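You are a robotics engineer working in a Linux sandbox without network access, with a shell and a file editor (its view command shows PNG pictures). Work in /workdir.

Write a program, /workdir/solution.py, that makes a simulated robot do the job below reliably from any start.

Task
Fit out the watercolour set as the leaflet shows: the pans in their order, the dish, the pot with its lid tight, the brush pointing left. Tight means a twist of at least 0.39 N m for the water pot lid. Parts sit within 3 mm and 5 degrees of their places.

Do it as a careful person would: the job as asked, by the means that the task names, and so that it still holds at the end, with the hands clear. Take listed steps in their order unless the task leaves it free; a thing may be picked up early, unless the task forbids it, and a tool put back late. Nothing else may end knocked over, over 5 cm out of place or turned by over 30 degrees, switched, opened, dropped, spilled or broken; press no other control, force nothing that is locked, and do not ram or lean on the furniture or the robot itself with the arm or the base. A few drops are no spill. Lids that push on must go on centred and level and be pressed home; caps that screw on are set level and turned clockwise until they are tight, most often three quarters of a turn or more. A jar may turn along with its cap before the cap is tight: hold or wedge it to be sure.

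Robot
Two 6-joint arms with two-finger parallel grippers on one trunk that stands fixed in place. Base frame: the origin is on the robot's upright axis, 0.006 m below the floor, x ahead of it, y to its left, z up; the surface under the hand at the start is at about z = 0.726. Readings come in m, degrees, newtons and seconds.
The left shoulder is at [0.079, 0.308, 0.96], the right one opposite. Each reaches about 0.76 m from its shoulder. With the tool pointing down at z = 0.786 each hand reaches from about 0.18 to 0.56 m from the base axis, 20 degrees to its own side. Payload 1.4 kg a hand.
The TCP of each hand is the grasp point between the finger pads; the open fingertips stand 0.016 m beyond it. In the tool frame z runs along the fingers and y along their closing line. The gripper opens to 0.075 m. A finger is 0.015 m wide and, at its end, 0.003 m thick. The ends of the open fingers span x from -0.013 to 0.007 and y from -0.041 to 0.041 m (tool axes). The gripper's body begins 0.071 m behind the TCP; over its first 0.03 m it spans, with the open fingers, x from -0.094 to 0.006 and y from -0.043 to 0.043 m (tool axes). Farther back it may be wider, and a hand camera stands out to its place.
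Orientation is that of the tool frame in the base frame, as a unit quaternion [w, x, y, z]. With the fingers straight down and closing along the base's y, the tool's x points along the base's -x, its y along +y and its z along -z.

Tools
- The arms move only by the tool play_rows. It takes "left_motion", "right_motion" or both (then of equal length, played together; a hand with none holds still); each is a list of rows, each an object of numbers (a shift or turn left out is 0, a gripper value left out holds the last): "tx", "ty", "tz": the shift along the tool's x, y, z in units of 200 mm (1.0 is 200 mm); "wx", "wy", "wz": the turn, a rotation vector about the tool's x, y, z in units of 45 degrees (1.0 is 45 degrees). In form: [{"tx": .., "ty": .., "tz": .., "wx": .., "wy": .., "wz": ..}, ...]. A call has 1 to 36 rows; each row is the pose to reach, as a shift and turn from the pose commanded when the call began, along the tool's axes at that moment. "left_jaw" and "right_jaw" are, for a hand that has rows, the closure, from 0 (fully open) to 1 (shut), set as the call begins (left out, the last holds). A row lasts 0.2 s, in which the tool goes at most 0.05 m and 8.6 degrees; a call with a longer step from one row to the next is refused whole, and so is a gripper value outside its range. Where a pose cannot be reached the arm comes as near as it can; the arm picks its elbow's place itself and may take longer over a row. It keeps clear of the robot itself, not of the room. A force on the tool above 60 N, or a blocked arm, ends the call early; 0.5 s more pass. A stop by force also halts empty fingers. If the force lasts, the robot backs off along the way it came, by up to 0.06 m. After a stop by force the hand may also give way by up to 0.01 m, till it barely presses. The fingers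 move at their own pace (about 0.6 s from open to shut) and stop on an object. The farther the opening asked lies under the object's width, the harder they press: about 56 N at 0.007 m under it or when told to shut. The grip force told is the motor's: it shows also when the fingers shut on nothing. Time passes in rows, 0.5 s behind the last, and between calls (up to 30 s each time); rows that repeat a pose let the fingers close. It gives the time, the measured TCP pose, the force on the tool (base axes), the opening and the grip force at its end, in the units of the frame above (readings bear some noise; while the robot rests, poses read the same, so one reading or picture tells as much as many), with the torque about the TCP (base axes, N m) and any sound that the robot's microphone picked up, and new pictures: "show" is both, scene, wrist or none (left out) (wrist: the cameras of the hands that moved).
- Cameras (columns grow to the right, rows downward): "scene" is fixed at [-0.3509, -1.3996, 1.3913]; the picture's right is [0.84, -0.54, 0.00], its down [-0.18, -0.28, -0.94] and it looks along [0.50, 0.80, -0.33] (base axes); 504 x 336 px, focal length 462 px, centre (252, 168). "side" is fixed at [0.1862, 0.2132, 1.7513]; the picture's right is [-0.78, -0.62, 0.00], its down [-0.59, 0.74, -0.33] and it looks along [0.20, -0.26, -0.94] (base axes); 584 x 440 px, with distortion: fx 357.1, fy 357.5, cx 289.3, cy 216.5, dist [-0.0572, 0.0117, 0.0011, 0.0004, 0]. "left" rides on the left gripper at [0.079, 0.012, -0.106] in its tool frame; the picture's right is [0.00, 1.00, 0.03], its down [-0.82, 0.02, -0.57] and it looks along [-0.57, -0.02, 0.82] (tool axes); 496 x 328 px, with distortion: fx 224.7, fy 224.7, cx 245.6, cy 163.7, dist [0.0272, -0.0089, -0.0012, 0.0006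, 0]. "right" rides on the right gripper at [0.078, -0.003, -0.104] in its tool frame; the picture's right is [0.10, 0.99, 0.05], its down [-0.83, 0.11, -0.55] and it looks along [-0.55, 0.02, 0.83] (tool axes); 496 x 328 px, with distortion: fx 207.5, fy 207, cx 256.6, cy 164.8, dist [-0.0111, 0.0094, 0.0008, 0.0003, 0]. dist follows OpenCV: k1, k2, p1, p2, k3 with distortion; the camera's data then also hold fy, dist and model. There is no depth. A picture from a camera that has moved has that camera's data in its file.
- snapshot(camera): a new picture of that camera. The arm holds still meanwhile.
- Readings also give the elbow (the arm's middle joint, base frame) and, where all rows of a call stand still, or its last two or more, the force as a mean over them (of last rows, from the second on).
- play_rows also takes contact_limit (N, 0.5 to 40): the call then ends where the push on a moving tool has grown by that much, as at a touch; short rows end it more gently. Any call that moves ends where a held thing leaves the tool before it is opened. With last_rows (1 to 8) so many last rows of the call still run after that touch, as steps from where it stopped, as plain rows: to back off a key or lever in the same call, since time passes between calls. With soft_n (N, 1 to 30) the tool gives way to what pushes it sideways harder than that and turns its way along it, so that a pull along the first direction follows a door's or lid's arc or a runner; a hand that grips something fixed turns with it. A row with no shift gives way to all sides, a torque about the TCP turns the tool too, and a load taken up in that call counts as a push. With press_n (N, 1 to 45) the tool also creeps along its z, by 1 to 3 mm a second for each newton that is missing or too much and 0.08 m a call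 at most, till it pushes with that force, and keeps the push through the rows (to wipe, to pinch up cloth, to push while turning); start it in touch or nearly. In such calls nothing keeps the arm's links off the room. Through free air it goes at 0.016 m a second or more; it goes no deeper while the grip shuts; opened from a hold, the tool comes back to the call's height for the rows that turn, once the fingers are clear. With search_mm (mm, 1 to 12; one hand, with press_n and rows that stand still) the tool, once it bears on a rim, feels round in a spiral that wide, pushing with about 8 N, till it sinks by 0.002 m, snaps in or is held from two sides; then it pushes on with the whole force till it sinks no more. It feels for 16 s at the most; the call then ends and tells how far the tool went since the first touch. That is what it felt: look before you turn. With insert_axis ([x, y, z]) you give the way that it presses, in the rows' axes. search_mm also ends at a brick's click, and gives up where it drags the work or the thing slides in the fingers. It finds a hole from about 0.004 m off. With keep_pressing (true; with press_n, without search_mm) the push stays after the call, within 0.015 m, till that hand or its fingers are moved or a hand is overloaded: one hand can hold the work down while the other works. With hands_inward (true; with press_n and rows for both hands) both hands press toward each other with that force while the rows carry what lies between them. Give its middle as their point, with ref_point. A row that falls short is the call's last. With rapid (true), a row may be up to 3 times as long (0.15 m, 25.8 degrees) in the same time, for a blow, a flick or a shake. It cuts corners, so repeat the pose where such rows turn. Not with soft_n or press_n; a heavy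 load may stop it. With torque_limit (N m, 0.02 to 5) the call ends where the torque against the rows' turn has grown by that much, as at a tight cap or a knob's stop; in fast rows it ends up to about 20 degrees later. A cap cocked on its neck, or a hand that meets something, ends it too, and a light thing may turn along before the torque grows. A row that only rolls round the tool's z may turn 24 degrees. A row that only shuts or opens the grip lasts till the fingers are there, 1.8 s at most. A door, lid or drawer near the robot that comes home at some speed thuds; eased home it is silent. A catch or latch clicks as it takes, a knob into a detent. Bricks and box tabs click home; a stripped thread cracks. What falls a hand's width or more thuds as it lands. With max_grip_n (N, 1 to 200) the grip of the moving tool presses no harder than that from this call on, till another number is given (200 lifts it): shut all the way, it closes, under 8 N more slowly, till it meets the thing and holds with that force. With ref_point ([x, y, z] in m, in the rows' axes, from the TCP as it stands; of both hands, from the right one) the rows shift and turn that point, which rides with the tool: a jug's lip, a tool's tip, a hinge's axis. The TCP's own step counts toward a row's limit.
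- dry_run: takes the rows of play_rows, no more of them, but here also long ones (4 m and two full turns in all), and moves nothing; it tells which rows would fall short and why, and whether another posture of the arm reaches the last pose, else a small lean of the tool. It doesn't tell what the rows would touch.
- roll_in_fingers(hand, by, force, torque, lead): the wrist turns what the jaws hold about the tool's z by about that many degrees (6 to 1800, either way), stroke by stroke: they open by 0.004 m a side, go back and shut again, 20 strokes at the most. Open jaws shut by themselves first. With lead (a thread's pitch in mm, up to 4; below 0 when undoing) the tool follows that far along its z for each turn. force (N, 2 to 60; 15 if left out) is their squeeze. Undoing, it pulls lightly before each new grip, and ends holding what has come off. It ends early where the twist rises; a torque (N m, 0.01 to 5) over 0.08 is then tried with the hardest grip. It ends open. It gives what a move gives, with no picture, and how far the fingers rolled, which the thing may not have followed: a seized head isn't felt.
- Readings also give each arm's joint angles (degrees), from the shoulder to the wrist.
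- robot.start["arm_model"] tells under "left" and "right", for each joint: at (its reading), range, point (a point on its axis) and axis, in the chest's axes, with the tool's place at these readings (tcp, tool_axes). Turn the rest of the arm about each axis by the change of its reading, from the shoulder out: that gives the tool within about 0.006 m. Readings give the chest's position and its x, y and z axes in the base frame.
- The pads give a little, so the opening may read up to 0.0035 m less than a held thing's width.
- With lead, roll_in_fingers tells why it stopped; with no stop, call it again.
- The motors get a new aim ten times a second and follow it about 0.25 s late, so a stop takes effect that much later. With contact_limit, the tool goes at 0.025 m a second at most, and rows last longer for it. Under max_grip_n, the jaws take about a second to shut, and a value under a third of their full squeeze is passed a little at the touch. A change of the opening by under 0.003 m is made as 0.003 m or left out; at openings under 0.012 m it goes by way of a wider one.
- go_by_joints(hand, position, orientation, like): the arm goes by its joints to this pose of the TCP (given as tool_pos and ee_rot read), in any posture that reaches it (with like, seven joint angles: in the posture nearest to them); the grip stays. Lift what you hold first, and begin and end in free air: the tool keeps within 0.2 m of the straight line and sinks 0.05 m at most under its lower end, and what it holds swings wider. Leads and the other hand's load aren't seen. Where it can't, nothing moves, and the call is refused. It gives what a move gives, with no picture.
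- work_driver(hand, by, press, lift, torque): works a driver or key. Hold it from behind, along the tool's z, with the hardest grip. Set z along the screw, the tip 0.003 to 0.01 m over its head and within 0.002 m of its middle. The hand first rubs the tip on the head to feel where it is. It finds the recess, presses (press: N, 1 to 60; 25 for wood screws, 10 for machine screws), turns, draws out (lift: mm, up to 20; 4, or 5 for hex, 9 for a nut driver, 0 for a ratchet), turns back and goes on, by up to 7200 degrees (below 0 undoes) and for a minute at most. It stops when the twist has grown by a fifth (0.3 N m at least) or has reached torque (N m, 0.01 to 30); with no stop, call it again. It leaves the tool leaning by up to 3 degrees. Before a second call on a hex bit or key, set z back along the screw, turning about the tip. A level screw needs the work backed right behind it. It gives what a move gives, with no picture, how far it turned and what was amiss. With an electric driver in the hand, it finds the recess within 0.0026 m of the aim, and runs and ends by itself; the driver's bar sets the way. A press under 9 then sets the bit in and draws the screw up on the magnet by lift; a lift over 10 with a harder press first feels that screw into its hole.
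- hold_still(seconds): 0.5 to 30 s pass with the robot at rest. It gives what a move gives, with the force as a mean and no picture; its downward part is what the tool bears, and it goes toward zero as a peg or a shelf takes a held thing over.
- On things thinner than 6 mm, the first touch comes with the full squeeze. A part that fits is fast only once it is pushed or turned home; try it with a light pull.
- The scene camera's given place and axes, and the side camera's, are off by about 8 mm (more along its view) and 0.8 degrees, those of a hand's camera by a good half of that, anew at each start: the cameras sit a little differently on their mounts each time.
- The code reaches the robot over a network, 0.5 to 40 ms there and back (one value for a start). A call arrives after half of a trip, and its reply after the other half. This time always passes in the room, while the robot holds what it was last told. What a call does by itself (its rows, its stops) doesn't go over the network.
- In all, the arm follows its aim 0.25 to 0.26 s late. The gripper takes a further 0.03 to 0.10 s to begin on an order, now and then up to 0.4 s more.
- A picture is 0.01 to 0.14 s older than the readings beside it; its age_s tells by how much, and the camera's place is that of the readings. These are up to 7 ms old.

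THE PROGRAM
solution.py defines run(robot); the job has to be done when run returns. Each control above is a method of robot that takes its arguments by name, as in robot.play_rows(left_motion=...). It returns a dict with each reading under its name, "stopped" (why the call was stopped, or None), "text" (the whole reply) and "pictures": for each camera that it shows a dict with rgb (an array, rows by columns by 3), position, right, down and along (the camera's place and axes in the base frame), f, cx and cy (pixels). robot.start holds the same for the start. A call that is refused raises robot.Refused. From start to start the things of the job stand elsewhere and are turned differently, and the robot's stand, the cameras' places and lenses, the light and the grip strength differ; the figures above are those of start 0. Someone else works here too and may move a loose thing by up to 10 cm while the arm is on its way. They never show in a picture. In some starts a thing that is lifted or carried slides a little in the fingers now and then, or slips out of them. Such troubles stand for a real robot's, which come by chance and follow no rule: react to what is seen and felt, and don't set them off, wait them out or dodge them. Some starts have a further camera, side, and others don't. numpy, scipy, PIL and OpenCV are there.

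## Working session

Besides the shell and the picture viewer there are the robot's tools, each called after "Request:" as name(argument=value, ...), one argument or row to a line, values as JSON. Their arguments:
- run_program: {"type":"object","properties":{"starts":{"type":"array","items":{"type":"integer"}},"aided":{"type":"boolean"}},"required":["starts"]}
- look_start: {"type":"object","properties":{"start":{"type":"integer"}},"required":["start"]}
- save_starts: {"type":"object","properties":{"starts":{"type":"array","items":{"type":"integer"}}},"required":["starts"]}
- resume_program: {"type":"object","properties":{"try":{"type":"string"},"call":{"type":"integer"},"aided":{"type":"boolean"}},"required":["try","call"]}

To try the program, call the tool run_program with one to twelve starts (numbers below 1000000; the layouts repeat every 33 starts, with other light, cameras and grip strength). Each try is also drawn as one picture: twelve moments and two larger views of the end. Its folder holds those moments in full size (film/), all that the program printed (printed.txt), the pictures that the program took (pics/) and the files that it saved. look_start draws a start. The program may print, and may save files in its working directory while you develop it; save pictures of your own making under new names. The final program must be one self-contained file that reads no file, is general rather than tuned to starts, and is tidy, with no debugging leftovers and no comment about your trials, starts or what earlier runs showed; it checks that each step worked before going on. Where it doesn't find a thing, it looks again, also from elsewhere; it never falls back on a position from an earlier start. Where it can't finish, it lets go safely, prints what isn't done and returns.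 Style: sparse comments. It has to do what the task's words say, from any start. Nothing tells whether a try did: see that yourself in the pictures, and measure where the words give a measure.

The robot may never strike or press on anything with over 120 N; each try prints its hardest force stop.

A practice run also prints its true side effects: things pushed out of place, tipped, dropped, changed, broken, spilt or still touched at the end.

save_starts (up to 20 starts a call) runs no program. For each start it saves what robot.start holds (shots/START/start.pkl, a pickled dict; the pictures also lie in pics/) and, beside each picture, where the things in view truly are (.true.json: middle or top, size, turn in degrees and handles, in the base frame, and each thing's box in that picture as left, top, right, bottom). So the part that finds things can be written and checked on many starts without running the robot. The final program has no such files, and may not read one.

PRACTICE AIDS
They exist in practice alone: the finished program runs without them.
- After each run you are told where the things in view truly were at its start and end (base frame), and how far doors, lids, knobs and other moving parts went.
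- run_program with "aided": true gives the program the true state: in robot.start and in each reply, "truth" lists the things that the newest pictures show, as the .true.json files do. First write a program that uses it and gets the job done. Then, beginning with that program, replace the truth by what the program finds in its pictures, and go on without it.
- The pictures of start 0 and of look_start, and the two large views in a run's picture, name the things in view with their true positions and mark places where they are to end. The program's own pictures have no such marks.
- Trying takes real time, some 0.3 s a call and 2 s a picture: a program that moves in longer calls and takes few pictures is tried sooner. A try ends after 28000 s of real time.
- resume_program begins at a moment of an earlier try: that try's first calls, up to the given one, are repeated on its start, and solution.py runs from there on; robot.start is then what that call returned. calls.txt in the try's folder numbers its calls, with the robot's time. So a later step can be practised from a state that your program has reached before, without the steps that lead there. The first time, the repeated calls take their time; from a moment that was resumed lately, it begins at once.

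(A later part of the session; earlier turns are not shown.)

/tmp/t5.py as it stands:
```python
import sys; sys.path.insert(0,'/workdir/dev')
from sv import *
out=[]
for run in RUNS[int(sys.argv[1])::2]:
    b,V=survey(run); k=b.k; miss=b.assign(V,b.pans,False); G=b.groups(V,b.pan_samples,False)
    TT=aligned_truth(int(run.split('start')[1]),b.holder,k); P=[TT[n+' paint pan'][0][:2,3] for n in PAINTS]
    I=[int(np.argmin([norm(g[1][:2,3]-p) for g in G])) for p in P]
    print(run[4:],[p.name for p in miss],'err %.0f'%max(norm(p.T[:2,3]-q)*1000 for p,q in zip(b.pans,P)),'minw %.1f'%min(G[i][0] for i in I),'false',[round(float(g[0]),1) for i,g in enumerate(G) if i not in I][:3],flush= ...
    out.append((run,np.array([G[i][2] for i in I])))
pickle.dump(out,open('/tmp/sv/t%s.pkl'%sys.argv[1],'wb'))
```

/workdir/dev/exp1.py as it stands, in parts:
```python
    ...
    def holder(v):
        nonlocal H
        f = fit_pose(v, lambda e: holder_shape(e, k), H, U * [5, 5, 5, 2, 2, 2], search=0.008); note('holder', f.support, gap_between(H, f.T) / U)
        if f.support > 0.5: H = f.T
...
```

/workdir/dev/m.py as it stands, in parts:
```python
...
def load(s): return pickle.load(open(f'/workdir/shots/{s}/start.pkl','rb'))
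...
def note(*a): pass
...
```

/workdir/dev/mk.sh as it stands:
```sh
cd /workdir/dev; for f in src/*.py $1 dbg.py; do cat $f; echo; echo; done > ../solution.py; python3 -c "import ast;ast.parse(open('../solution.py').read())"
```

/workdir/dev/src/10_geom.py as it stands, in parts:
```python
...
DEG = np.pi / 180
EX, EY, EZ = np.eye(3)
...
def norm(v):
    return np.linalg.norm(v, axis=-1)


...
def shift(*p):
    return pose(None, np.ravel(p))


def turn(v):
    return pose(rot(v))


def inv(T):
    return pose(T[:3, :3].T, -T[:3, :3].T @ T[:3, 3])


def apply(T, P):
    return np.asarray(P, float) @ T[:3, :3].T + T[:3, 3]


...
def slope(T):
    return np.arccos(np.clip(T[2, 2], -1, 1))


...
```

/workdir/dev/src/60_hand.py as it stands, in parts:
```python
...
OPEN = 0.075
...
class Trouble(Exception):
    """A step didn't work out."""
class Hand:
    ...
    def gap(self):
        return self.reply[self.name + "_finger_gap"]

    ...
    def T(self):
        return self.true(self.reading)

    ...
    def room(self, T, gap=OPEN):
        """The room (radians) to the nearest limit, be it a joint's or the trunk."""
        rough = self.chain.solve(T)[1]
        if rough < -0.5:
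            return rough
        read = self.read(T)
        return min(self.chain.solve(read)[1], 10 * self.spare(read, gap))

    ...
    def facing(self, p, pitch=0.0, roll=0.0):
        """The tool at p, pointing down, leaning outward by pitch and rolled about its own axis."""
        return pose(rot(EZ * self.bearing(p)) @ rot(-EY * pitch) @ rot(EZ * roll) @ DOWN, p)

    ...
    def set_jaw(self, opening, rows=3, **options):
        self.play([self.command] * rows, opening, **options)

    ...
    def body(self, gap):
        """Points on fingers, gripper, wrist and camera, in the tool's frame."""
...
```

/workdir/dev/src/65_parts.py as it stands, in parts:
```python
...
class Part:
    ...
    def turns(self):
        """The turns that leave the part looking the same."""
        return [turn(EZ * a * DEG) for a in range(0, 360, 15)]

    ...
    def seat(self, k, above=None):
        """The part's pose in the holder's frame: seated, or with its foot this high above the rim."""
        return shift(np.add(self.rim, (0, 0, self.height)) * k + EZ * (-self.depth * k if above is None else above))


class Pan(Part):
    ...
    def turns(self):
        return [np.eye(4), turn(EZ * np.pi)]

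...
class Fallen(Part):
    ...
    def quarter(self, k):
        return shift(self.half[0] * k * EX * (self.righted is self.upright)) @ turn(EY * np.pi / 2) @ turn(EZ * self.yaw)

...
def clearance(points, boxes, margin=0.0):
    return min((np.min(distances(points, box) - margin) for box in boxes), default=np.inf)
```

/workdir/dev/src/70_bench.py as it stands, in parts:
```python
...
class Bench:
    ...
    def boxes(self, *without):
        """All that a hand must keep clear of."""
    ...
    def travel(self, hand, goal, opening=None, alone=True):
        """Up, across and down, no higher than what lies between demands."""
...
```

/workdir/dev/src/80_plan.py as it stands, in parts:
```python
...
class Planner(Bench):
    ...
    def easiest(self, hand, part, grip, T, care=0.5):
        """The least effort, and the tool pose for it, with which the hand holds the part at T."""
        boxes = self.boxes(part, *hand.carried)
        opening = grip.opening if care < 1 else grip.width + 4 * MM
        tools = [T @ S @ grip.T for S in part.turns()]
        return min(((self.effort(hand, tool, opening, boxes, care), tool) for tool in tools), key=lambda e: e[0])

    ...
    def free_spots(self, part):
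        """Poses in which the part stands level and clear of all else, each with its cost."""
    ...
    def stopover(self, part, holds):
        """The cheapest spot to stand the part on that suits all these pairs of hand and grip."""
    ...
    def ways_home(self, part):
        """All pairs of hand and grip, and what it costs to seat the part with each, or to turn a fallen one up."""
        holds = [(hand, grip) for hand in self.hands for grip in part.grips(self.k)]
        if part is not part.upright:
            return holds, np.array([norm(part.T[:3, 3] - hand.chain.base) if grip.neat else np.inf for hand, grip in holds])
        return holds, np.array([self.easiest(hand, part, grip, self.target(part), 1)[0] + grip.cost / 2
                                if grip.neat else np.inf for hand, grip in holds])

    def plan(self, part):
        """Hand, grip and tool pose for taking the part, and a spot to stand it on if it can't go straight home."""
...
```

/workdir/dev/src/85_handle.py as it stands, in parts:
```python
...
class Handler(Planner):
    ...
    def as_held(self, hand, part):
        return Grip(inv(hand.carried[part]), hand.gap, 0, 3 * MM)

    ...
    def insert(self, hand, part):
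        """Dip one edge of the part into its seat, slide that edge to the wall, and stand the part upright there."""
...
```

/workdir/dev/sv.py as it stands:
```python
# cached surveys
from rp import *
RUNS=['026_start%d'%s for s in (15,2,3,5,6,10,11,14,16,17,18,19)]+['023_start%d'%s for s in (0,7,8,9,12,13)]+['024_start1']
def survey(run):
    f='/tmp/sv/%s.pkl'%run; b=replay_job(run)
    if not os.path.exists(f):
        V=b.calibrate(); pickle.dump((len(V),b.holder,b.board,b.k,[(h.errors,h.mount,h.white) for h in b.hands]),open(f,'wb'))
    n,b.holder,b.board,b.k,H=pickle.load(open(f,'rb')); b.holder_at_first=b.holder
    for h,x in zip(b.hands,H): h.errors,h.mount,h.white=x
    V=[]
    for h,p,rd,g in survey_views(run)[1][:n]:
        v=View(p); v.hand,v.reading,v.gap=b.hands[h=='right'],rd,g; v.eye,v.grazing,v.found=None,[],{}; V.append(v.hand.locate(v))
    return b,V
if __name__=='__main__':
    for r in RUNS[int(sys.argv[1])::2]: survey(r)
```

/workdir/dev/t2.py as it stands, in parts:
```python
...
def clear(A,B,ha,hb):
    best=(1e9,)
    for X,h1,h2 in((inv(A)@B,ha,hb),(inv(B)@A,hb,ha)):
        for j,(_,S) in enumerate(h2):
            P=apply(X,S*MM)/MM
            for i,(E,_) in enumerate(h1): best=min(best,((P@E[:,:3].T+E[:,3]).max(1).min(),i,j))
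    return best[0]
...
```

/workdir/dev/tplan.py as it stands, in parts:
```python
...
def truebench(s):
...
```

View /workdir/dev/a.png

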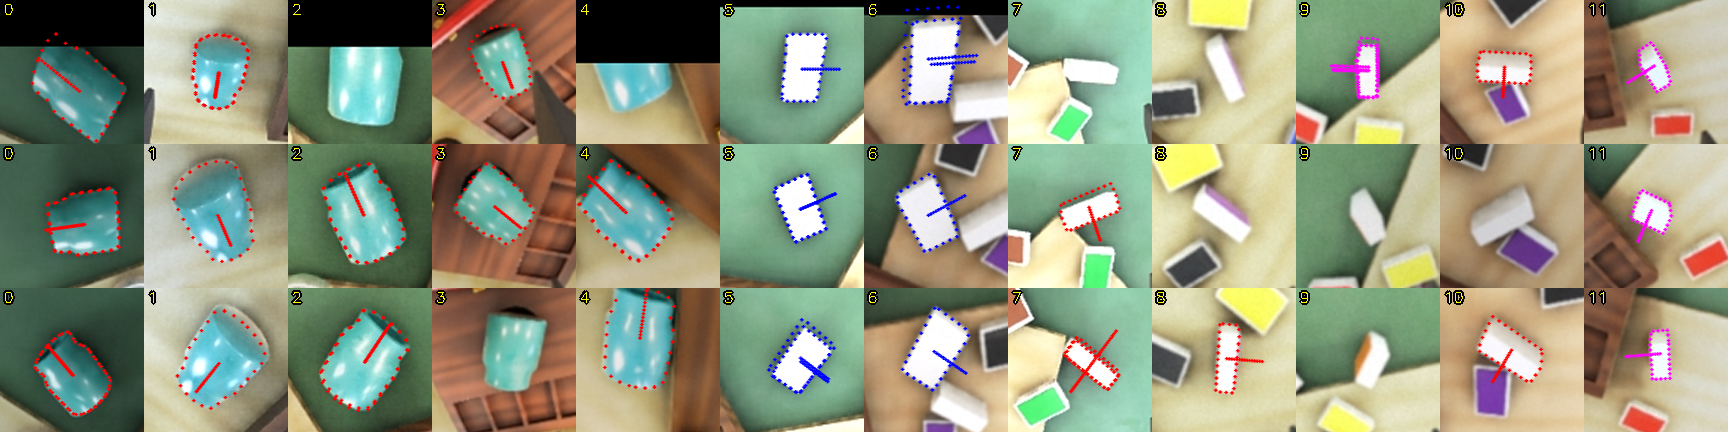

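```bash
cd /workdir/dev; cat > /tmp/t11.py <<'E'
import sys,time; sys.path.insert(0,'/workdir/dev')
from tplan import *
rng=np.random.default_rng(int(sys.argv[1]))
for s in range(int(sys.argv[1]),int(sys.argv[2])):
    for which in range(5):
        b=truebench(s); b.__class__=Job; m.note=lambda *a:0
        p=b.pans[3] if which<3 else b.pot if which==3 else b.jar
        if p is b.jar: b.parts[9:11]=[b.jar]
        for q in b.parts[:b.parts.index(p)]: q.T=b.holder@q.seat(b.k); q.home=q.seat(b.k)
        f=p.falls[which if which<3 else 0]; p.T=f.T=shift(1,1,1)
        sp=[T for T,c in b.free_spots(f) if min(norm(T[:2,3]-h.chain.base[:2]) for h in b.hands)<0.48]
        p.T=f.T=sp[rng.integers(len(sp))]@turn(EZ*rng.uniform(0,6.28)); p.as_it_lies=f; out=[str(np.round(f.T[:2,3],2))]; t0=time.time()
        try:
            for _ in range(6):
                f=p.as_it_lies
                if f is p: break
                h,g,tool,spot=b.plan(f); out.append('%s%d'%(h.name[0],round(180-slope(g.T)/DEG)))
                h.carried={f:inv(tool)@f.T}; part=f; h.reply=dict(h.reply); h.reply[h.name+'_finger_gap']=g.width
                if spot is None:
                    hold = min((h.carried[f] @ S @ f.quarter(b.k) for S in f.turns()), key=lambda T: T[2, 2])
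                    part=p.as_it_lies=f.righted; h.carried={part:hold}; part.T=tool@hold
                held=b.as_held(h,part)
                if spot is None or b.easiest(h,part,held,spot)[0]>5:
                    holds,costs=b.ways_home(part)
                    found=(b.stopover(part,[(h,held)]+after)[1] for after in ([holds[costs.argmin()]],[]))
                    spot=next((T for T in found if T is not None),None)
                    if spot is None: raise Trouble('no room %d'%round(180-slope(held.T)/DEG))
                out.append('->%d(%.1f)'%(round(180-slope(held.T)/DEG),b.easiest(h,part,held,spot)[0])); h.carried={}; part.T=p.T=spot
        except Trouble as e: out.append(str(e))
        print(s,which,' '.join(out),'%.0fs'%(time.time()-t0),flush=True)
E
(python3 /tmp/t11.py 0 3 > /tmp/o1 2>&1 &  python3 /tmp/t11.py 3 6 > /tmp/o2 2>&1; wait); cat /tmp/o1 /tmp/o2 | cut -c1-200
```

```text
0 0 [0.43 0.2 ] l54 ->36(0.2) 0s
0 1 [ 0.34 -0.18] r50 ->40(12.8) r40 ->50(0.7) 1s
0 2 [ 0.27 -0.24] r40 ->50(0.7) 0s
0 3 [ 0.26 -0.36] r40 ->50(0.7) 1s
0 4 [ 0.33 -0.3 ] r40 ->50(0.7) 1s
1 0 [ 0.45 -0.33] r0 ->0(0.0) r40 ->50(0.8) 1s
1 1 [ 0.38 -0.4 ] r36 ->54(1.3) r20 ->20(0.0) r40 ->50(0.8) 1s
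1 2 [ 0.51 -0.34] r0 ->0(0.0) r40 ->50(0.8) 1s
1 3 [0.34 0.06] l20 ->20(0.0) l40 ->50(0.7) 1s
1 4 [ 0.48 -0.33] r40 ->50(0.8) 1s
2 0 [0.44 0.12] l0 ->0(0.0) l40 ->50(0.8) 1s
2 1 [0.35 0.14] l36 ->54(12.1) l0 ->0(0.0) l40 ->50(0.8) 1s
2 2 [0.33 0.05] r54 ->36(0.0) 0s
2 3 [ 0.29 -0.28] r0 ->0(0.0) r50 ->40(0.0) 1s
2 4 [ 0.25 -0.33] r20 ->20(0.0) r40 ->50(0.7) 2s
3 0 [0.42 0.05] l20 ->20(0.0) l40 ->50(0.8) 1s
3 1 [0.31 0.08] l50 ->40(0.9) l40 ->50(0.8) 1s
3 2 [0.48 0.28] l0 ->0(0.0) l40 ->50(0.8) 1s
3 3 [0.4  0.21] l50 ->40(0.0) 1s
3 4 [0.4  0.09] l50 ->40(0.0) 1s
4 0 [0.29 0.  ] r54 ->36(7.1) 0s
4 1 [ 0.25 -0.14] r20 ->20(0.0) l36 ->54(9.2) l0 ->0(0.0) l40 ->50(0.8) 2s
4 2 [0.26 0.04] l20 ->20(0.0) l40 ->50(0.8) 1s
4 3 [0.29 0.  ] l20 ->20(0.0) l40 ->50(0.8) 1s
4 4 [0.29 0.06] l40 ->50(0.8) 1s
5 0 [0.3  0.28] l54 ->36(0.3) 4s
5 1 [0.27 0.46] l36 ->54(1.6) l40 ->50(0.7) 1s
5 2 [0.27 0.46] l40 ->50(0.7) 0s
5 3 [0.27 0.46] l20 ->20(0.0) l40 ->50(0.7) 1s
5 4 [ 0.28 -0.05] r40 ->50(0.8) 1s
```

```bash
cd /workdir/dev; X=$(python3 -c "
from m import *
print([round(load(s)['left_tool_pos'][0]+load(s)['right_tool_pos'][1],4) for s in (0,7,8,9,12,16)])
import sys
print([round(load(s)['left_tool_pos'][0]+load(s)['right_tool_pos'][1],4) for s in (5,15,10,13,1,4)],file=sys.stderr)"); echo $X; cat > exp14.py <<E
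_put = Handler.put
def _put2(self, hand, part):
    s = hand.robot.start; key = s['left_tool_pos'][0] + s['right_tool_pos'][1]
    if min(abs(key - x) for x in $X) > 0.0005 or hasattr(part, 'tipped') or part not in (self.pans[3], self.pans[5], self.pans[7], self.pot, self.jar):
        return _put(self, hand, part)
    part.tipped = True; held = self.as_held(hand, part); boxes = self.boxes(part)
    spots = sorted(self.free_spots(part), key=lambda s: 3 * s[1] + 20 * (norm(s[0][:2, 3] - hand.chain.base[:2]) - 0.38) ** 2)[:6]
    for a, h, (spot, _), roll in itertools.product((95, 80, 68, 58), (0.02, 0.035, 0.05), spots, (0, 40, -40, 80, -80)):
        for sign in (1, -1):
            T = hand.facing(spot[:3, 3] + EZ * h, 0, roll * DEG)
            b = np.arctan2(*(hand.carried[part][[0, 2], 2] * [1, -1]))
            T = T @ turn(EY * (b + sign * a * DEG))
            if hand.room(T) > 6 * DEG and clearance(apply(T, hand.body(OPEN)), boxes) > 0.01:
                self.travel(hand, T)
                part.T = hand.T @ hand.carried[part]; note('DROP', part.name, slope(part.T) / DEG, h)
                hand.set_jaw(OPEN, 5); hand.carried.clear()
                raise Trouble('test drop')
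    return _put(self, hand, part)
Handler.put = _put2
E
sh mk.sh exp14.py; python3 /tmp/t5.py 2>&1 | tail -15 | cut -c1-160
```

```text
[0.0147, 0.1339, 0.0749, 0.1651, 0.097, 0.2397]
Traceback (most recent call last):
  File "/tmp/t5.py", line 4, in <module>
    for run in RUNS[int(sys.argv[1])::2]:
                        ~~~~~~~~^^^
IndexError: list index out of range[0.2814, 0.1855, 0.1665, 0.0668, 0.0148, 0.0541]
```

```bash
cd /workdir/dev; X=$(python3 -c "
from m import *
print([round(load(s)['left_tool_pos'][1]+3*load(s)['right_tool_pos'][0],4) for s in (0,7,8,9,12,16)])
import sys
print([round(load(s)['left_tool_pos'][1]+3*load(s)['right_tool_pos'][0],4) for s in (5,15,10,13,1,4)],file=sys.stderr)"); echo $X; sed -i "s/key = s.*/key = s['left_tool_pos'][1] + 3 * s['right_tool_pos'][0]/; s/for x in \[[0-9., ]*\])/for x in $X)/" exp14.py; sed -n 3,4p exp14.py | cut -c1-150; sh mk.sh exp14.py; (timeout 550 python3 /tmp/t5.py 0 > /tmp/o1 2>&1 & timeout 550 python3 /tmp/t5.py 1 > /tmp/o2 2>&1; wait); cat /tmp/o1 /tmp/o2 | cut -c1-140 | head -40
```

```text
[1.449, 1.3973, 1.3973, 1.0211, 1.5563, 1.121]
    s = hand.robot.start; key = s['left_tool_pos'][1] + 3 * s['right_tool_pos'][0]
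    if min(abs(key - x) for x in [1.449, 1.3973, 1.3973, 1.0211, 1.5563, 1.121]) > 0.0005 or hasattr(part, 'tipped') or part not in (self.pans[3], sel
start15 [] err 5 minw 7.2 false []
start3 ['red pan'] err 9 minw 2.0 false [1.0, 0.2, 0.1]
start6 [] err 2 minw 11.6 false [1.1, 0.3, 0.2]
start11 [] err 2 minw 3.6 false [0.2, 0.2, 0.2]
start16 [] err 2 minw 10.0 false [0.3, 0.3, 0.2]
start18 [] err 2 minw 5.1 false [0.4, 0.1]
start0 [] err 3 minw 7.9 false [1.3, 0.7, 0.7]
start8 [] err 2 minw 7.9 false [0.8, 0.6, 0.3]
start12 ['yellow pan'] err 7 minw 2.7 false [1.4, 0.3, 0.2]
start1 [] err 4 minw 8.7 false [0.8, 0.6, 0.4]
start2 ['yellow pan'] err 5 minw 2.2 false [0.5, 0.3, 0.2]
start5 ['yellow pan'] err 3 minw 2.5 false [0.3, 0.2, 0.2]
start10 [] err 2 minw 8.8 false []
start14 [] err 2 minw 6.9 false [0.3, 0.2, 0.2]
start17 [] err 5 minw 3.4 false [0.9, 0.8, 0.4]
start19 [] err 1 minw 6.8 false [0.4, 0.4, 0.2]
start7 [] err 4 minw 8.8 false [0.2, 0.5, 0.4]
start9 [] err 3 minw 6.0 false [0.5, 0.4, 0.3]
start13 [] err 4 minw 6.3 false [0.4, 0.3, 0.2][1.0653, 0.9055, 1.4451, 1.3759, 1.3517, 1.3569]
```

Request:
run_program(
  starts=[5,15,10,13,1,4,0,7,8,9,12,16],
  aided=true,
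)

```text
start 5: the program ran to its end; ended at 1681 s after 1363 calls; force stops 0; side effects: none; picture: runs/028_start5/film.png
truly, at the start (base frame, m): walnut paint holder middle [0.466, 0.124, 0.744], turned -82.0 degrees; yellow paint pan middle [0.552, 0.53, 0.726], turned -13.0 degrees; orange paint pan middle [0.188, 0.36, 0.726], turned -161.0 degrees; red paint pan middle [0.541, 0.347, 0.734], turned -142.0 degrees; purple paint pan middle [0.304, 0.268, 0.726], turned -140.0 degrees; blue paint pan middle [0.456, 0.394, 0.734], turned 125.0 degrees; green paint pan middle [0.474, 0.313, 0.734], turned -20.0 degrees; brown paint pan middle [0.321, 0.406, 0.726], turned -169.0 degrees; black paint pan middle [0.537, 0.427, 0.734], turned -120.0 degrees; mixing dish middle [0.407, -0.073, 0.736], turned 120.0 degrees; water pot middle [0.441, -0.16, 0.751], turned -3.0 degrees; red paint brush middle [0.621, -0.05, 0.742], turned 97.0 degrees; water pot lid middle [0.534, -0.103, 0.733], turned 109.0 degrees; watercolour work board middle [0.497, 0.156, 0.73], turned -83.0 degrees
truly, at the end (base frame, m): walnut paint holder middle [0.467, 0.121, 0.744], turned -83.0 degrees; yellow paint pan middle [0.501, 0.234, 0.749], turned -83.0 degrees; orange paint pan middle [0.188, 0.36, 0.726], turned -161.0 degrees; red paint pan middle [0.509, 0.173, 0.749], turned 97.0 degrees; purple paint pan middle [0.513, 0.142, 0.749], turned 97.0 degrees; blue paint pan middle [0.517, 0.112, 0.749], turned 97.0 degrees; green paint pan middle [0.521, 0.081, 0.749], turned -83.0 degrees; brown paint pan middle [0.525, 0.051, 0.749], turned 97.0 degrees; black paint pan middle [0.529, 0.019, 0.749], turned 97.0 degrees; mixing dish middle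 [0.444, 0.17, 0.751], turned 39.0 degrees; water pot middle [0.457, 0.068, 0.758], turned -19.0 degrees; red paint brush middle [0.403, 0.095, 0.761], turned -82.0 degrees; water pot lid middle [0.457, 0.068, 0.778], turned 31.0 degrees; watercolour work board middle [0.497, 0.156, 0.73], turned -83.0 degrees; small blue t-shirt middle [0.63, -0.301, 0.753], its own corners (two of the hem, then the upper outer ends) [[0.562, -0.309, 0.72], [0.618, -0.302, 0.72], [0.671, -0.391, 0.72], [0.562, -0.227, 0.724]], the middle of its top edge [0.722, -0.295, 0.72], 21% lying open
Not done: orange pan

start 15: the program ran to its end; ended at 1337 s after 801 calls; force stops 0; side effects: none; picture: runs/028_start15/film.png
truly, at the start (base frame, m): walnut paint holder middle [0.461, 0.058, 0.746], turned -86.0 degrees; yellow paint pan middle [0.452, 0.396, 0.735], turned -66.0 degrees; orange paint pan middle [0.314, 0.428, 0.726], turned 162.0 degrees; red paint pan middle [0.36, 0.223, 0.735], turned 102.0 degrees; purple paint pan middle [0.45, 0.263, 0.735], turned 73.0 degrees; blue paint pan middle [0.464, 0.334, 0.735], turned -90.0 degrees; green paint pan middle [0.567, 0.255, 0.735], turned 76.0 degrees; brown paint pan middle [0.559, 0.315, 0.735], turned 66.0 degrees; black paint pan middle [0.373, 0.286, 0.735], turned -8.0 degrees; mixing dish middle [0.405, -0.176, 0.737], turned 83.0 degrees; water pot middle [0.311, -0.229, 0.744], turned 140.0 degrees; red paint brush middle [0.623, -0.139, 0.743], turned 96.0 degrees; water pot lid middle [0.582, -0.185, 0.734], turned -147.0 degrees; watercolour work board middle [0.498, 0.08, 0.731], turned -84.0 degrees
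truly, at the end (base frame, m): walnut paint holder middle [0.461, 0.058, 0.746], turned -86.0 degrees; yellow paint pan middle [0.504, 0.174, 0.751], turned 94.0 degrees; orange paint pan middle [0.507, 0.142, 0.751], turned 94.0 degrees; red paint pan middle [0.509, 0.11, 0.751], turned 94.0 degrees; purple paint pan middle [0.51, 0.077, 0.751], turned -86.0 degrees; blue paint pan middle [0.512, 0.045, 0.751], turned 94.0 degrees; green paint pan middle [0.515, 0.012, 0.751], turned -86.0 degrees; brown paint pan middle [0.517, -0.02, 0.751], turned -86.0 degrees; black paint pan middle [0.519, -0.052, 0.751], turned -86.0 degrees; mixing dish middle [0.44, 0.11, 0.753], turned -69.0 degrees; water pot middle [0.447, 0.002, 0.76], turned 45.0 degrees; red paint brush middle [0.392, 0.034, 0.763], turned -86.0 degrees; water pot lid middle [0.447, 0.002, 0.782], turned 112.0 degrees; small blue t-shirt middle [0.621, -0.38, 0.753], its own corners (two of the hem, then the upper outer ends) [[0.553, -0.386, 0.721], [0.609, -0.38, 0.72], [0.66, -0.47, 0.72], [0.555, -0.304, 0.725]], the middle of its top edge [0.713, -0.376, 0.721], 21% lying open
The set is fitted out.

start 10: the program ran to its end; ended at 2133 s after 1797 calls; force stops 0; side effects: none; picture: runs/028_start10/film.png
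truly, at the start (base frame, m): walnut paint holder middle [0.541, 0.049, 0.742], turned 16.0 degrees; yellow paint pan middle [0.522, 0.272, 0.731], turned -102.0 degrees; orange paint pan middle [0.379, 0.393, 0.722], turned 139.0 degrees; red paint pan middle [0.577, 0.301, 0.731], turned -115.0 degrees; purple paint pan middle [0.37, 0.158, 0.722], turned -18.0 degrees; blue paint pan middle [0.61, 0.201, 0.731], turned -17.0 degrees; green paint pan middle [0.443, 0.275, 0.731], turned -5.0 degrees; brown paint pan middle [0.63, 0.273, 0.731], turned 128.0 degrees; black paint pan middle [0.54, 0.179, 0.731], turned -29.0 degrees; mixing dish middle [0.53, -0.233, 0.733], turned -30.0 degrees; water pot middle [0.533, -0.307, 0.749], turned 172.0 degrees; red paint brush middle [0.713, -0.201, 0.74], turned -81.0 degrees; water pot lid middle [0.622, -0.266, 0.731], turned -5.0 degrees; watercolour work board middle [0.576, 0.014, 0.727], turned -81.0 degrees
truly, at the end (base frame, m): walnut paint holder middle [0.547, 0.056, 0.742], turned 14.0 degrees; yellow paint pan middle [0.424, 0.078, 0.747], turned -166.0 degrees; orange paint pan middle [0.456, 0.086, 0.747], turned -166.0 degrees; red paint pan middle [0.487, 0.094, 0.747], turned -166.0 degrees; purple paint pan middle [0.518, 0.102, 0.747], turned 14.0 degrees; blue paint pan middle [0.551, 0.11, 0.747], turned 14.0 degrees; green paint pan middle [0.582, 0.118, 0.747], turned 15.0 degrees; brown paint pan middle [0.614, 0.126, 0.747], turned -165.0 degrees; black paint pan middle [0.646, 0.134, 0.747], turned 14.0 degrees; mixing dish middle [0.498, 0.026, 0.749], turned 2.0 degrees; water pot middle [0.604, 0.053, 0.757], turned -23.0 degrees; red paint brush middle [0.581, -0.008, 0.76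], turned 14.0 degrees; water pot lid middle [0.604, 0.053, 0.778], turned 66.0 degrees
The set is fitted out.

start 13: the program ran to its end; ended at 1505 s after 1310 calls; force stops 0; side effects: none; picture: runs/028_start13/film.png
truly, at the start (base frame, m): walnut paint holder middle [0.375, -0.161, 0.756], turned -12.0 degrees; yellow paint pan middle [0.613, 0.039, 0.746], turned 40.0 degrees; orange paint pan middle [0.404, 0.28, 0.737], turned -8.0 degrees; red paint pan middle [0.57, 0.185, 0.746], turned 75.0 degrees; purple paint pan middle [0.514, 0.038, 0.746], turned -105.0 degrees; blue paint pan middle [0.603, 0.129, 0.746], turned 24.0 degrees; green paint pan middle [0.481, 0.169, 0.746], turned 123.0 degrees; brown paint pan middle [0.389, 0.179, 0.737], turned -20.0 degrees; black paint pan middle [0.412, 0.037, 0.746], turned 179.0 degrees; mixing dish middle [0.35, -0.349, 0.748], turned -101.0 degrees; water pot middle [0.198, -0.402, 0.754], turned 81.0 degrees; red paint brush middle [0.571, -0.38, 0.754], turned 83.0 degrees; water pot lid middle [0.481, -0.37, 0.745], turned -93.0 degrees; watercolour work board middle [0.499, -0.138, 0.742], turned -97.0 degrees; watercolour leaflet middle [0.737, -0.229, 0.861], turned -97.0 degrees
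truly, at the end (base frame, m): walnut paint holder middle [0.376, -0.161, 0.756], turned -12.0 degrees; yellow paint pan middle [0.277, -0.087, 0.761], turned -12.0 degrees; orange paint pan middle [0.308, -0.094, 0.761], turned -12.0 degrees; red paint pan middle [0.34, -0.101, 0.761], turned 168.0 degrees; purple paint pan middle [0.371, -0.108, 0.761], turned -13.0 degrees; blue paint pan middle [0.403, -0.115, 0.761], turned -12.0 degrees; green paint pan middle [0.435, -0.122, 0.762], turned 168.0 degrees; brown paint pan middle [0.467, -0.128, 0.762], turned -12.0 degrees; black paint pan middle [0.499, -0.135, 0.762], turned 168.0 degrees; mixing dish middle [0.32, -0.167, 0.763], turned -67.0 degrees; water pot middle [0.426, -0.189, 0.771], turned 88.0 degrees; red paint brush middle [0.38, -0.233, 0.774], turned -12.0 degrees; water pot lid middle [0.426, -0.189, 0.792], turned -101.0 degrees; small blue t-shirt middle [0.513, -0.614, 0.764], its own corners (two of the hem, then the upper outer ends) [[0.446, -0.605, 0.731], [0.502, -0.611, 0.731], [0.53, -0.711, 0.731], [0.466, -0.525, 0.735]], the middle of its top edge [0.604, -0.631, 0.731], 21% lying open; watercolour work board middle [0.499, -0.138, 0.742], turned -97.0 degrees
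The set is fitted out.

start 1: the program ran to its end; ended at 1624 s after 1158 calls; force stops 0; side effects: none; picture: runs/028_start1/film.png
truly, at the start (base frame, m): walnut paint holder middle [0.335, -0.125, 0.745], turned -88.0 degrees; yellow paint pan middle [0.56, 0.079, 0.737], turned -107.0 degrees; orange paint pan middle [0.41, 0.249, 0.729], turned -175.0 degrees; red paint pan middle [0.494, 0.005, 0.737], turned 90.0 degrees; purple paint pan middle [0.307, 0.07, 0.729], turned 17.0 degrees; blue paint pan middle [0.57, 0.009, 0.737], turned -125.0 degrees; green paint pan middle [0.478, 0.18, 0.737], turned -145.0 degrees; brown paint pan middle [0.399, 0.147, 0.734], turned -59.0 degrees; black paint pan middle [0.497, 0.086, 0.737], turned -50.0 degrees; mixing dish middle [0.362, -0.333, 0.739], turned -116.0 degrees; water pot middle [0.295, -0.422, 0.745], turned 32.0 degrees; red paint brush middle [0.547, -0.384, 0.745], turned -100.0 degrees; water pot lid middle [0.45, -0.408, 0.736], turned 64.0 degrees; watercolour work board middle [0.487, -0.149, 0.733], turned -100.0 degrees; watercolour leaflet middle [0.716, -0.267, 0.844], turned -97.0 degrees
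truly, at the end (base frame, m): walnut paint holder middle [0.336, -0.122, 0.745], turned -88.0 degrees; yellow paint pan middle [0.38, -0.011, 0.752], turned -88.0 degrees; orange paint pan middle [0.381, -0.042, 0.752], turned 92.0 degrees; red paint pan middle [0.382, -0.074, 0.752], turned 92.0 degrees; purple paint pan middle [0.383, -0.105, 0.753], turned -88.0 degrees; blue paint pan middle [0.384, -0.135, 0.753], turned -88.0 degrees; green paint pan middle [0.386, -0.167, 0.754], turned 92.0 degrees; brown paint pan middle [0.387, -0.198, 0.754], turned -88.0 degrees; black paint pan middle [0.388, -0.229, 0.754], turned -88.0 degrees; mixing dish middle [0.316, -0.071, 0.75], turned -172.0 degrees; water pot middle [0.319, -0.174, 0.759], turned -72.0 degrees; red paint brush middle [0.269, -0.143, 0.758], turned -88.0 degrees; water pot lid middle [0.318, -0.174, 0.779], turned -92.0 degrees; small blue t-shirt middle [0.483, -0.626, 0.756], its own corners (two of the hem, then the upper outer ends) [[0.416, -0.613, 0.723], [0.472, -0.622, 0.723], [0.496, -0.723, 0.723], [0.44, -0.535, 0.727]], the middle of its top edge [0.573, -0.646, 0.723], 21% lying open; watercolour work board middle [0.488, -0.149, 0.733], turned -100.0 degrees
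The set is fitted out.

start 4: the program ran to its end; ended at 1724 s after 1642 calls; force stops 0; side effects: none; picture: runs/028_start4/film.png
truly, at the start (base frame, m): walnut paint holder middle [0.432, -0.092, 0.736], turned 81.0 degrees; yellow paint pan middle [0.571, 0.28, 0.717], turned 97.0 degrees; orange paint pan middle [0.376, 0.277, 0.717], turned -90.0 degrees; red paint pan middle [0.571, 0.065, 0.726], turned -136.0 degrees; purple paint pan middle [0.591, 0.189, 0.726], turned -63.0 degrees; blue paint pan middle [0.405, 0.17, 0.726], turned -51.0 degrees; green paint pan middle [0.51, 0.149, 0.726], turned -68.0 degrees; brown paint pan middle [0.401, 0.095, 0.726], turned -177.0 degrees; black paint pan middle [0.507, 0.081, 0.726], turned 154.0 degrees; mixing dish middle [0.376, -0.325, 0.727], turned 108.0 degrees; water pot middle [0.44, -0.409, 0.743], turned 57.0 degrees; red paint brush middle [0.593, -0.323, 0.734], turned 88.0 degrees; water pot lid middle [0.508, -0.388, 0.725], turned 16.0 degrees; watercolour work board middle [0.499, -0.093, 0.722], turned -92.0 degrees; watercolour leaflet middle [0.733, -0.212, 0.833], turned -93.0 degrees
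truly, at the end (base frame, m): walnut paint holder middle [0.431, -0.094, 0.736], turned 80.0 degrees; yellow paint pan middle [0.362, -0.195, 0.741], turned 79.0 degrees; orange paint pan middle [0.367, -0.164, 0.741], turned 79.0 degrees; red paint pan middle [0.373, -0.132, 0.741], turned -100.0 degrees; purple paint pan middle [0.379, -0.101, 0.741], turned -101.0 degrees; blue paint pan middle [0.385, -0.069, 0.741], turned -101.0 degrees; green paint pan middle [0.391, -0.038, 0.741], turned -101.0 degrees; brown paint pan middle [0.397, -0.007, 0.741], turned 80.0 degrees; black paint pan middle [0.402, 0.025, 0.741], turned 79.0 degrees; mixing dish middle [0.439, -0.15, 0.743], turned -170.0 degrees; water pot middle [0.457, -0.045, 0.751], turned -129.0 degrees; red paint brush middle [0.502, -0.088, 0.753], turned 80.0 degrees; water pot lid middle [0.457, -0.045, 0.772], turned 54.0 degrees; small blue t-shirt middle [0.562, -0.558, 0.744], its own corners (two of the hem, then the upper outer ends) [[0.494, -0.555, 0.712], [0.55, -0.556, 0.711], [0.589, -0.652, 0.711], [0.506, -0.474, 0.716]], the middle of its top edge [0.654, -0.565, 0.712], 21% lying open
The set is fitted out.

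start 0: the program ran to its end; ended at 3973 s after 2922 calls; force stops 0; side effects: none; picture: runs/028_start0/film.png
truly, at the start (base frame, m): walnut paint holder middle [0.452, -0.096, 0.752], turned -30.0 degrees; yellow paint pan middle [0.483, 0.063, 0.742], turned -14.0 degrees; orange paint pan middle [0.331, 0.147, 0.733], turned -95.0 degrees; red paint pan middle [0.659, 0.109, 0.742], turned 133.0 degrees; purple paint pan middle [0.641, 0.049, 0.742], turned 85.0 degrees; blue paint pan middle [0.552, 0.119, 0.742], turned 126.0 degrees; green paint pan middle [0.567, 0.055, 0.742], turned 85.0 degrees; brown paint pan middle [0.344, 0.085, 0.733], turned 156.0 degrees; black paint pan middle [0.559, 0.182, 0.742], turned 38.0 degrees; mixing dish middle [0.415, -0.289, 0.741], turned -68.0 degrees; water pot middle [0.386, -0.424, 0.75], turned -176.0 degrees; red paint brush middle [0.638, -0.337, 0.749], turned 85.0 degrees; water pot lid middle [0.546, -0.369, 0.741], turned 166.0 degrees; watercolour work board middle [0.561, -0.112, 0.738], turned -95.0 degrees; small blue t-shirt middle [0.596, -0.587, 0.761], its own corners (two of the hem, then the upper outer ends) [[0.528, -0.58, 0.728], [0.584, -0.584, 0.728], [0.617, -0.682, 0.728], [0.545, -0.5, 0.732]], the middle of its top edge [0.687, -0.599, 0.728], 21% lying open
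truly, at the end (base frame, m): walnut paint holder middle [0.449, -0.091, 0.752], turned -29.0 degrees; yellow paint pan middle [0.378, 0.003, 0.756], turned -29.0 degrees; orange paint pan middle [0.405, -0.012, 0.756], turned -29.0 degrees; red paint pan middle [0.432, -0.027, 0.756], turned 151.0 degrees; purple paint pan middle [0.459, -0.041, 0.756], turned -29.0 degrees; blue paint pan middle [0.485, -0.056, 0.756], turned 151.0 degrees; green paint pan middle [0.512, -0.071, 0.756], turned -29.0 degrees; brown paint pan middle [0.539, -0.085, 0.756], turned 151.0 degrees; black paint pan middle [0.566, -0.1, 0.756], turned -29.0 degrees; mixing dish middle [0.397, -0.081, 0.758], turned -96.0 degrees; water pot middle [0.456, -0.361, 0.761], turned 164.0 degrees; red paint brush middle [0.432, -0.157, 0.768], turned -29.0 degrees; water pot lid middle [0.456, -0.361, 0.741], turned -84.0 degrees; small blue t-shirt middle [0.596, -0.587, 0.761], its own corners (two of the hem, then the upper outer ends) [[0.528, -0.58, 0.728], [0.584, -0.584, 0.728], [0.617, -0.682, 0.728], [0.545, -0.5, 0.732]], the middle of its top edge [0.687, -0.599, 0.728], 21% lying open; small packing board middle [0.429, -0.537, 0.574], turned -95.0 degrees
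Not done: closed pot

start 7: the program ran to its end; ended at 7583 s after 5844 calls; force stops 0; side effects: none; picture: runs/028_start7/film.png
truly, at the start (base frame, m): walnut paint holder middle [0.39, -0.005, 0.755], turned 160.0 degrees; yellow paint pan middle [0.54, 0.324, 0.745], turned 64.0 degrees; orange paint pan middle [0.399, 0.204, 0.745], turned -93.0 degrees; red paint pan middle [0.516, 0.246, 0.745], turned -81.0 degrees; purple paint pan middle [0.51, 0.16, 0.745], turned 77.0 degrees; blue paint pan middle [0.452, 0.145, 0.745], turned 157.0 degrees; green paint pan middle [0.599, 0.237, 0.745], turned 120.0 degrees; brown paint pan middle [0.589, 0.174, 0.745], turned -168.0 degrees; black paint pan middle [0.453, 0.283, 0.745], turned 34.0 degrees; mixing dish middle [0.465, -0.231, 0.746], turned -127.0 degrees; water pot middle [0.47, -0.319, 0.762], turned -146.0 degrees; red paint brush middle [0.664, -0.238, 0.753], turned -83.0 degrees; water pot lid middle [0.595, -0.255, 0.744], turned 150.0 degrees; watercolour work board middle [0.532, -0.021, 0.74], turned -83.0 degrees
truly, at the end (base frame, m): 
Not done: green pan, black pan, closed pot

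start 8: the program ran to its end; ended at 1817 s after 1236 calls; force stops 0; side effects: none; picture: runs/028_start8/film.png
truly, at the start (base frame, m): walnut paint holder middle [0.404, -0.146, 0.753], turned 178.0 degrees; yellow paint pan middle [0.421, 0.217, 0.743], turned 13.0 degrees; orange paint pan middle [0.385, 0.166, 0.743], turned -84.0 degrees; red paint pan middle [0.491, 0.237, 0.743], turned -61.0 degrees; purple paint pan middle [0.487, 0.151, 0.743], turned 79.0 degrees; blue paint pan middle [0.566, 0.104, 0.743], turned 68.0 degrees; green paint pan middle [0.375, 0.065, 0.743], turned 57.0 degrees; brown paint pan middle [0.469, 0.103, 0.743], turned 59.0 degrees; black paint pan middle [0.57, 0.17, 0.743], turned 73.0 degrees; mixing dish middle [0.385, -0.308, 0.744], turned -127.0 degrees; water pot middle [0.35, -0.38, 0.76], turned -59.0 degrees; red paint brush middle [0.583, -0.322, 0.751], turned -91.0 degrees; water pot lid middle [0.457, -0.344, 0.742], turned 60.0 degrees; watercolour work board middle [0.483, -0.086, 0.738], turned -91.0 degrees; watercolour leaflet middle [0.737, -0.161, 0.854], turned -93.0 degrees
truly, at the end (base frame, m): walnut paint holder middle [0.406, -0.141, 0.753], turned 178.0 degrees; yellow paint pan middle [0.518, -0.198, 0.759], turned 178.0 degrees; orange paint pan middle [0.486, -0.197, 0.759], turned 177.0 degrees; red paint pan middle [0.453, -0.195, 0.759], turned 178.0 degrees; purple paint pan middle [0.42, -0.194, 0.759], turned 178.0 degrees; blue paint pan middle [0.387, -0.193, 0.759], turned -2.0 degrees; green paint pan middle [0.354, -0.191, 0.759], turned -2.0 degrees; brown paint pan middle [0.321, -0.189, 0.759], turned 178.0 degrees; black paint pan middle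 [0.288, -0.188, 0.759], turned -2.0 degrees; mixing dish middle [0.461, -0.127, 0.76], turned -104.0 degrees; water pot middle [0.296, 0.092, 0.748], turned -31.0 degrees; red paint brush middle [0.389, -0.069, 0.771], turned 178.0 degrees; water pot lid middle [0.458, -0.344, 0.742], turned 60.0 degrees; small blue t-shirt middle [0.541, -0.56, 0.761], its own corners (two of the hem, then the upper outer ends) [[0.473, -0.555, 0.728], [0.529, -0.559, 0.728], [0.565, -0.656, 0.727], [0.488, -0.475, 0.732]], the middle of its top edge [0.633, -0.571, 0.728], 21% lying open
Not done: pot, lid

start 9: the program ran to its end; ended at 4672 s after 3573 calls; force stops 0; side effects: none; picture: runs/028_start9/film.png
truly, at the start (base frame, m): walnut paint holder middle [0.51, -0.08, 0.754], turned 71.0 degrees; yellow paint pan middle [0.621, 0.319, 0.735], turned -138.0 degrees; orange paint pan middle [0.502, 0.348, 0.735], turned -12.0 degrees; red paint pan middle [0.598, 0.189, 0.744], turned -31.0 degrees; purple paint pan middle [0.389, 0.171, 0.735], turned -109.0 degrees; blue paint pan middle [0.574, 0.139, 0.744], turned -109.0 degrees; green paint pan middle [0.664, 0.211, 0.744], turned 82.0 degrees; brown paint pan middle [0.328, 0.226, 0.735], turned 88.0 degrees; black paint pan middle [0.65, 0.133, 0.744], turned -94.0 degrees; mixing dish middle [0.4, -0.227, 0.746], turned 115.0 degrees; water pot middle [0.387, -0.387, 0.752], turned -86.0 degrees; red paint brush middle [0.589, -0.284, 0.752], turned 77.0 degrees; water pot lid middle [0.468, -0.298, 0.743], turned -77.0 degrees; watercolour work board middle [0.543, -0.041, 0.74], turned -103.0 degrees
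truly, at the end (base frame, m): walnut paint holder middle [0.511, -0.077, 0.754], turned 71.0 degrees; yellow paint pan middle [0.428, -0.166, 0.759], turned -109.0 degrees; orange paint pan middle [0.438, -0.136, 0.759], turned 71.0 degrees; red paint pan middle [0.448, -0.106, 0.759], turned 71.0 degrees; purple paint pan middle [0.459, -0.076, 0.759], turned -109.0 degrees; blue paint pan middle [0.469, -0.046, 0.759], turned -109.0 degrees; green paint pan middle [0.479, -0.016, 0.759], turned 71.0 degrees; brown paint pan middle [0.49, 0.014, 0.759], turned -109.0 degrees; black paint pan middle [0.331, 0.005, 0.742], turned 69.0 degrees; mixing dish middle [0.511, -0.132, 0.761], turned -173.0 degrees; water pot middle [0.48, -0.299, 0.761], turned 172.0 degrees; red paint brush middle [0.582, -0.082, 0.771], turned 71.0 degrees; water pot lid middle [0.48, -0.299, 0.782], turned 152.0 degrees; small blue t-shirt middle [0.509, -0.516, 0.763], its own corners (two of the hem, then the upper outer ends) [[0.443, -0.5, 0.73], [0.497, -0.513, 0.729], [0.516, -0.614, 0.729], [0.471, -0.423, 0.734]], the middle of its top edge [0.597, -0.543, 0.73], 21% lying open
Not done: black pan, closed pot

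start 12: the program ran to its end; ended at 4307 s after 2762 calls; force stops 0; side effects: none; picture: runs/028_start12/film.png
truly, at the start (base frame, m): walnut paint holder middle [0.437, -0.014, 0.741], turned 171.0 degrees; yellow paint pan middle [0.703, 0.396, 0.722], turned 19.0 degrees; orange paint pan middle [0.535, 0.399, 0.727], turned 152.0 degrees; red paint pan middle [0.48, 0.18, 0.73], turned -76.0 degrees; purple paint pan middle [0.557, 0.207, 0.73], turned -172.0 degrees; blue paint pan middle [0.627, 0.227, 0.73], turned 168.0 degrees; green paint pan middle [0.643, 0.302, 0.73], turned 143.0 degrees; brown paint pan middle [0.369, 0.268, 0.722], turned -98.0 degrees; black paint pan middle [0.554, 0.346, 0.73], turned -96.0 degrees; mixing dish middle [0.413, -0.137, 0.732], turned 111.0 degrees; water pot middle [0.429, -0.261, 0.747], turned 31.0 degrees; red paint brush middle [0.606, -0.189, 0.738], turned -99.0 degrees; water pot lid middle [0.511, -0.216, 0.73], turned -83.0 degrees; watercolour work board middle [0.544, 0.047, 0.726], turned -99.0 degrees; small blue t-shirt middle [0.543, -0.429, 0.749], its own corners (two of the hem, then the upper outer ends) [[0.476, -0.418, 0.717], [0.532, -0.426, 0.716], [0.557, -0.526, 0.716], [0.499, -0.339, 0.72]], the middle of its top edge [0.633, -0.449, 0.716], 21% lying open; watercolour leaflet middle [0.778, -0.052, 0.84], turned -99.0 degrees
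truly, at the end (base frame, m): 
Not done: purple pan, green pan, pot, lid

start 16: the program ran to its end; ended at 4415 s after 3222 calls; force stops 0; side effects: none; picture: runs/028_start16/film.png
truly, at the start (base frame, m): walnut paint holder middle [0.405, 0.043, 0.751], turned -18.0 degrees; yellow paint pan middle [0.565, 0.318, 0.741], turned -163.0 degrees; orange paint pan middle [0.321, 0.412, 0.733], turned 104.0 degrees; red paint pan middle [0.383, 0.282, 0.741], turned 4.0 degrees; purple paint pan middle [0.293, 0.237, 0.733], turned 147.0 degrees; blue paint pan middle [0.495, 0.361, 0.741], turned 23.0 degrees; green paint pan middle [0.447, 0.228, 0.741], turned 36.0 degrees; brown paint pan middle [0.475, 0.302, 0.741], turned -166.0 degrees; black paint pan middle [0.523, 0.262, 0.741], turned -36.0 degrees; mixing dish middle [0.492, -0.13, 0.743], turned -168.0 degrees; water pot middle [0.343, -0.262, 0.749], turned -36.0 degrees; red paint brush middle [0.639, -0.129, 0.749], turned -81.0 degrees; water pot lid middle [0.581, -0.171, 0.74], turned 173.0 degrees; watercolour work board middle [0.509, 0.07, 0.737], turned -81.0 degrees; watercolour leaflet middle [0.747, 0.048, 0.853], turned -80.0 degrees
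truly, at the end (base frame, m): walnut paint holder middle [0.423, 0.043, 0.751], turned -17.0 degrees; yellow paint pan middle [0.336, 0.121, 0.756], turned 163.0 degrees; orange paint pan middle [0.365, 0.112, 0.756], turned -17.0 degrees; red paint pan middle [0.394, 0.103, 0.756], turned -17.0 degrees; purple paint pan middle [0.423, 0.094, 0.756], turned 163.0 degrees; blue paint pan middle [0.452, 0.085, 0.756], turned -17.0 degrees; green paint pan middle [0.481, 0.076, 0.756], turned -17.0 degrees; brown paint pan middle [0.51, 0.067, 0.756], turned 162.0 degrees; black paint pan middle [0.541, 0.257, 0.747], turned -174.0 degrees; mixing dish middle [0.37, 0.043, 0.758], turned 174.0 degrees; water pot middle [0.467, 0.012, 0.765], turned 40.0 degrees; red paint brush middle [0.419, -0.024, 0.768], turned -17.0 degrees; water pot lid middle [0.467, 0.012, 0.785], turned 153.0 degrees; small blue t-shirt middle [0.659, -0.382, 0.76], its own corners (two of the hem, then the upper outer ends) [[0.592, -0.392, 0.728], [0.647, -0.383, 0.727], [0.703, -0.47, 0.727], [0.589, -0.31, 0.732]], the middle of its top edge [0.751, -0.372, 0.728], 21% lying open
Not done: black pan
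```

```bash
cd /workdir/dev; cat n.sh; for s in 5 0 8 16; do echo "== $s"; grep -E "TROUBLE|DROP|Traceback" ../runs/028_start$s/notes.txt | sed 's/TROUBLE //; s/ isn.t where it was/ UNSEEN/; s/the //' | grep -v "test drop" | cut -c1-60 | tr '\n' ';' | cut -c1-1500; echo; done
```

```text
# n.sh RUN from to [grep -v pattern] [width]
awk -v a=$2 -v b=$3 '{n=substr($1,2)+0} n>=a&&n<=b' /workdir/runs/$1/notes.txt | grep -v " miss " | grep -v "${4:-xxxx}" | sed 's/np.float64//; s/array//g; s/\(\.[0-9][0-9]\)[0-9]*/\1/g; s/[()]//g' | cut -c1-${5:-110}
== 5
#59 no way to bring orange pan to its place;#64 no way to bring orange pan to its place;#69 no way to bring orange pan to its place;#133 no way to bring orange pan to its place;#138 no way to bring orange pan to its place;#143 no way to bring orange pan to its place;#148 no way to bring orange pan to its place;#153 no way to bring orange pan to its place;

== 0
#83 DROP purple pan 57.6 0.035;#115 DROP green pan 57.6 0.035;#129 brown pan UNSEEN;#153 DROP black pan 79.9 0.05;#164 fallen black pan UNSEEN;#192 DROP pot 67.2 0.02;#213 fallen pot is out of reach;#309 DROP closed pot 79.1 0.035;#354 not found: closed pot;#399 not found: closed pot;#444 not found: closed pot;#489 not found: closed pot;#534 not found: closed pot;#579 not found: closed pot;#624 not found: closed pot;#669 not found: closed pot;

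== 8
#90 DROP purple pan 57.4 0.05;#120 DROP green pan 56.8 0.05;#148 DROP black pan 67.6 0.035;#183 DROP pot 56 0.02;#189 fallen pot UNSEEN;#195 fallen pot UNSEEN;#201 fallen pot UNSEEN;#207 fallen pot UNSEEN;#213 fallen pot UNSEEN;#219 fallen pot UNSEEN;#225 fallen pot UNSEEN;

== 16
#73 DROP purple pan 57.4 0.035;#100 DROP green pan 57.5 0.05;#131 no way to bring fallen green pan to its place;#177 green pan UNSEEN;#240 DROP black pan 67.8 0.05;#252 fallen black pan is out of reach;#266 fallen black pan is out of reach;#272 green pan UNSEEN;#319 fallen green pan is out of reach;#355 no way to bring fallen black pan to its place;#376 no way to bring fallen black pan to its place;#382 no way to bring fallen black pan to its place;#394 no way to bring fallen black pan to its place;#415 no way to bring fallen black pan to its place;#448 DROP pot 79.2 0.05;#467 fallen pot is out of reach;#534 DROP closed pot 67.2 0.02;
```

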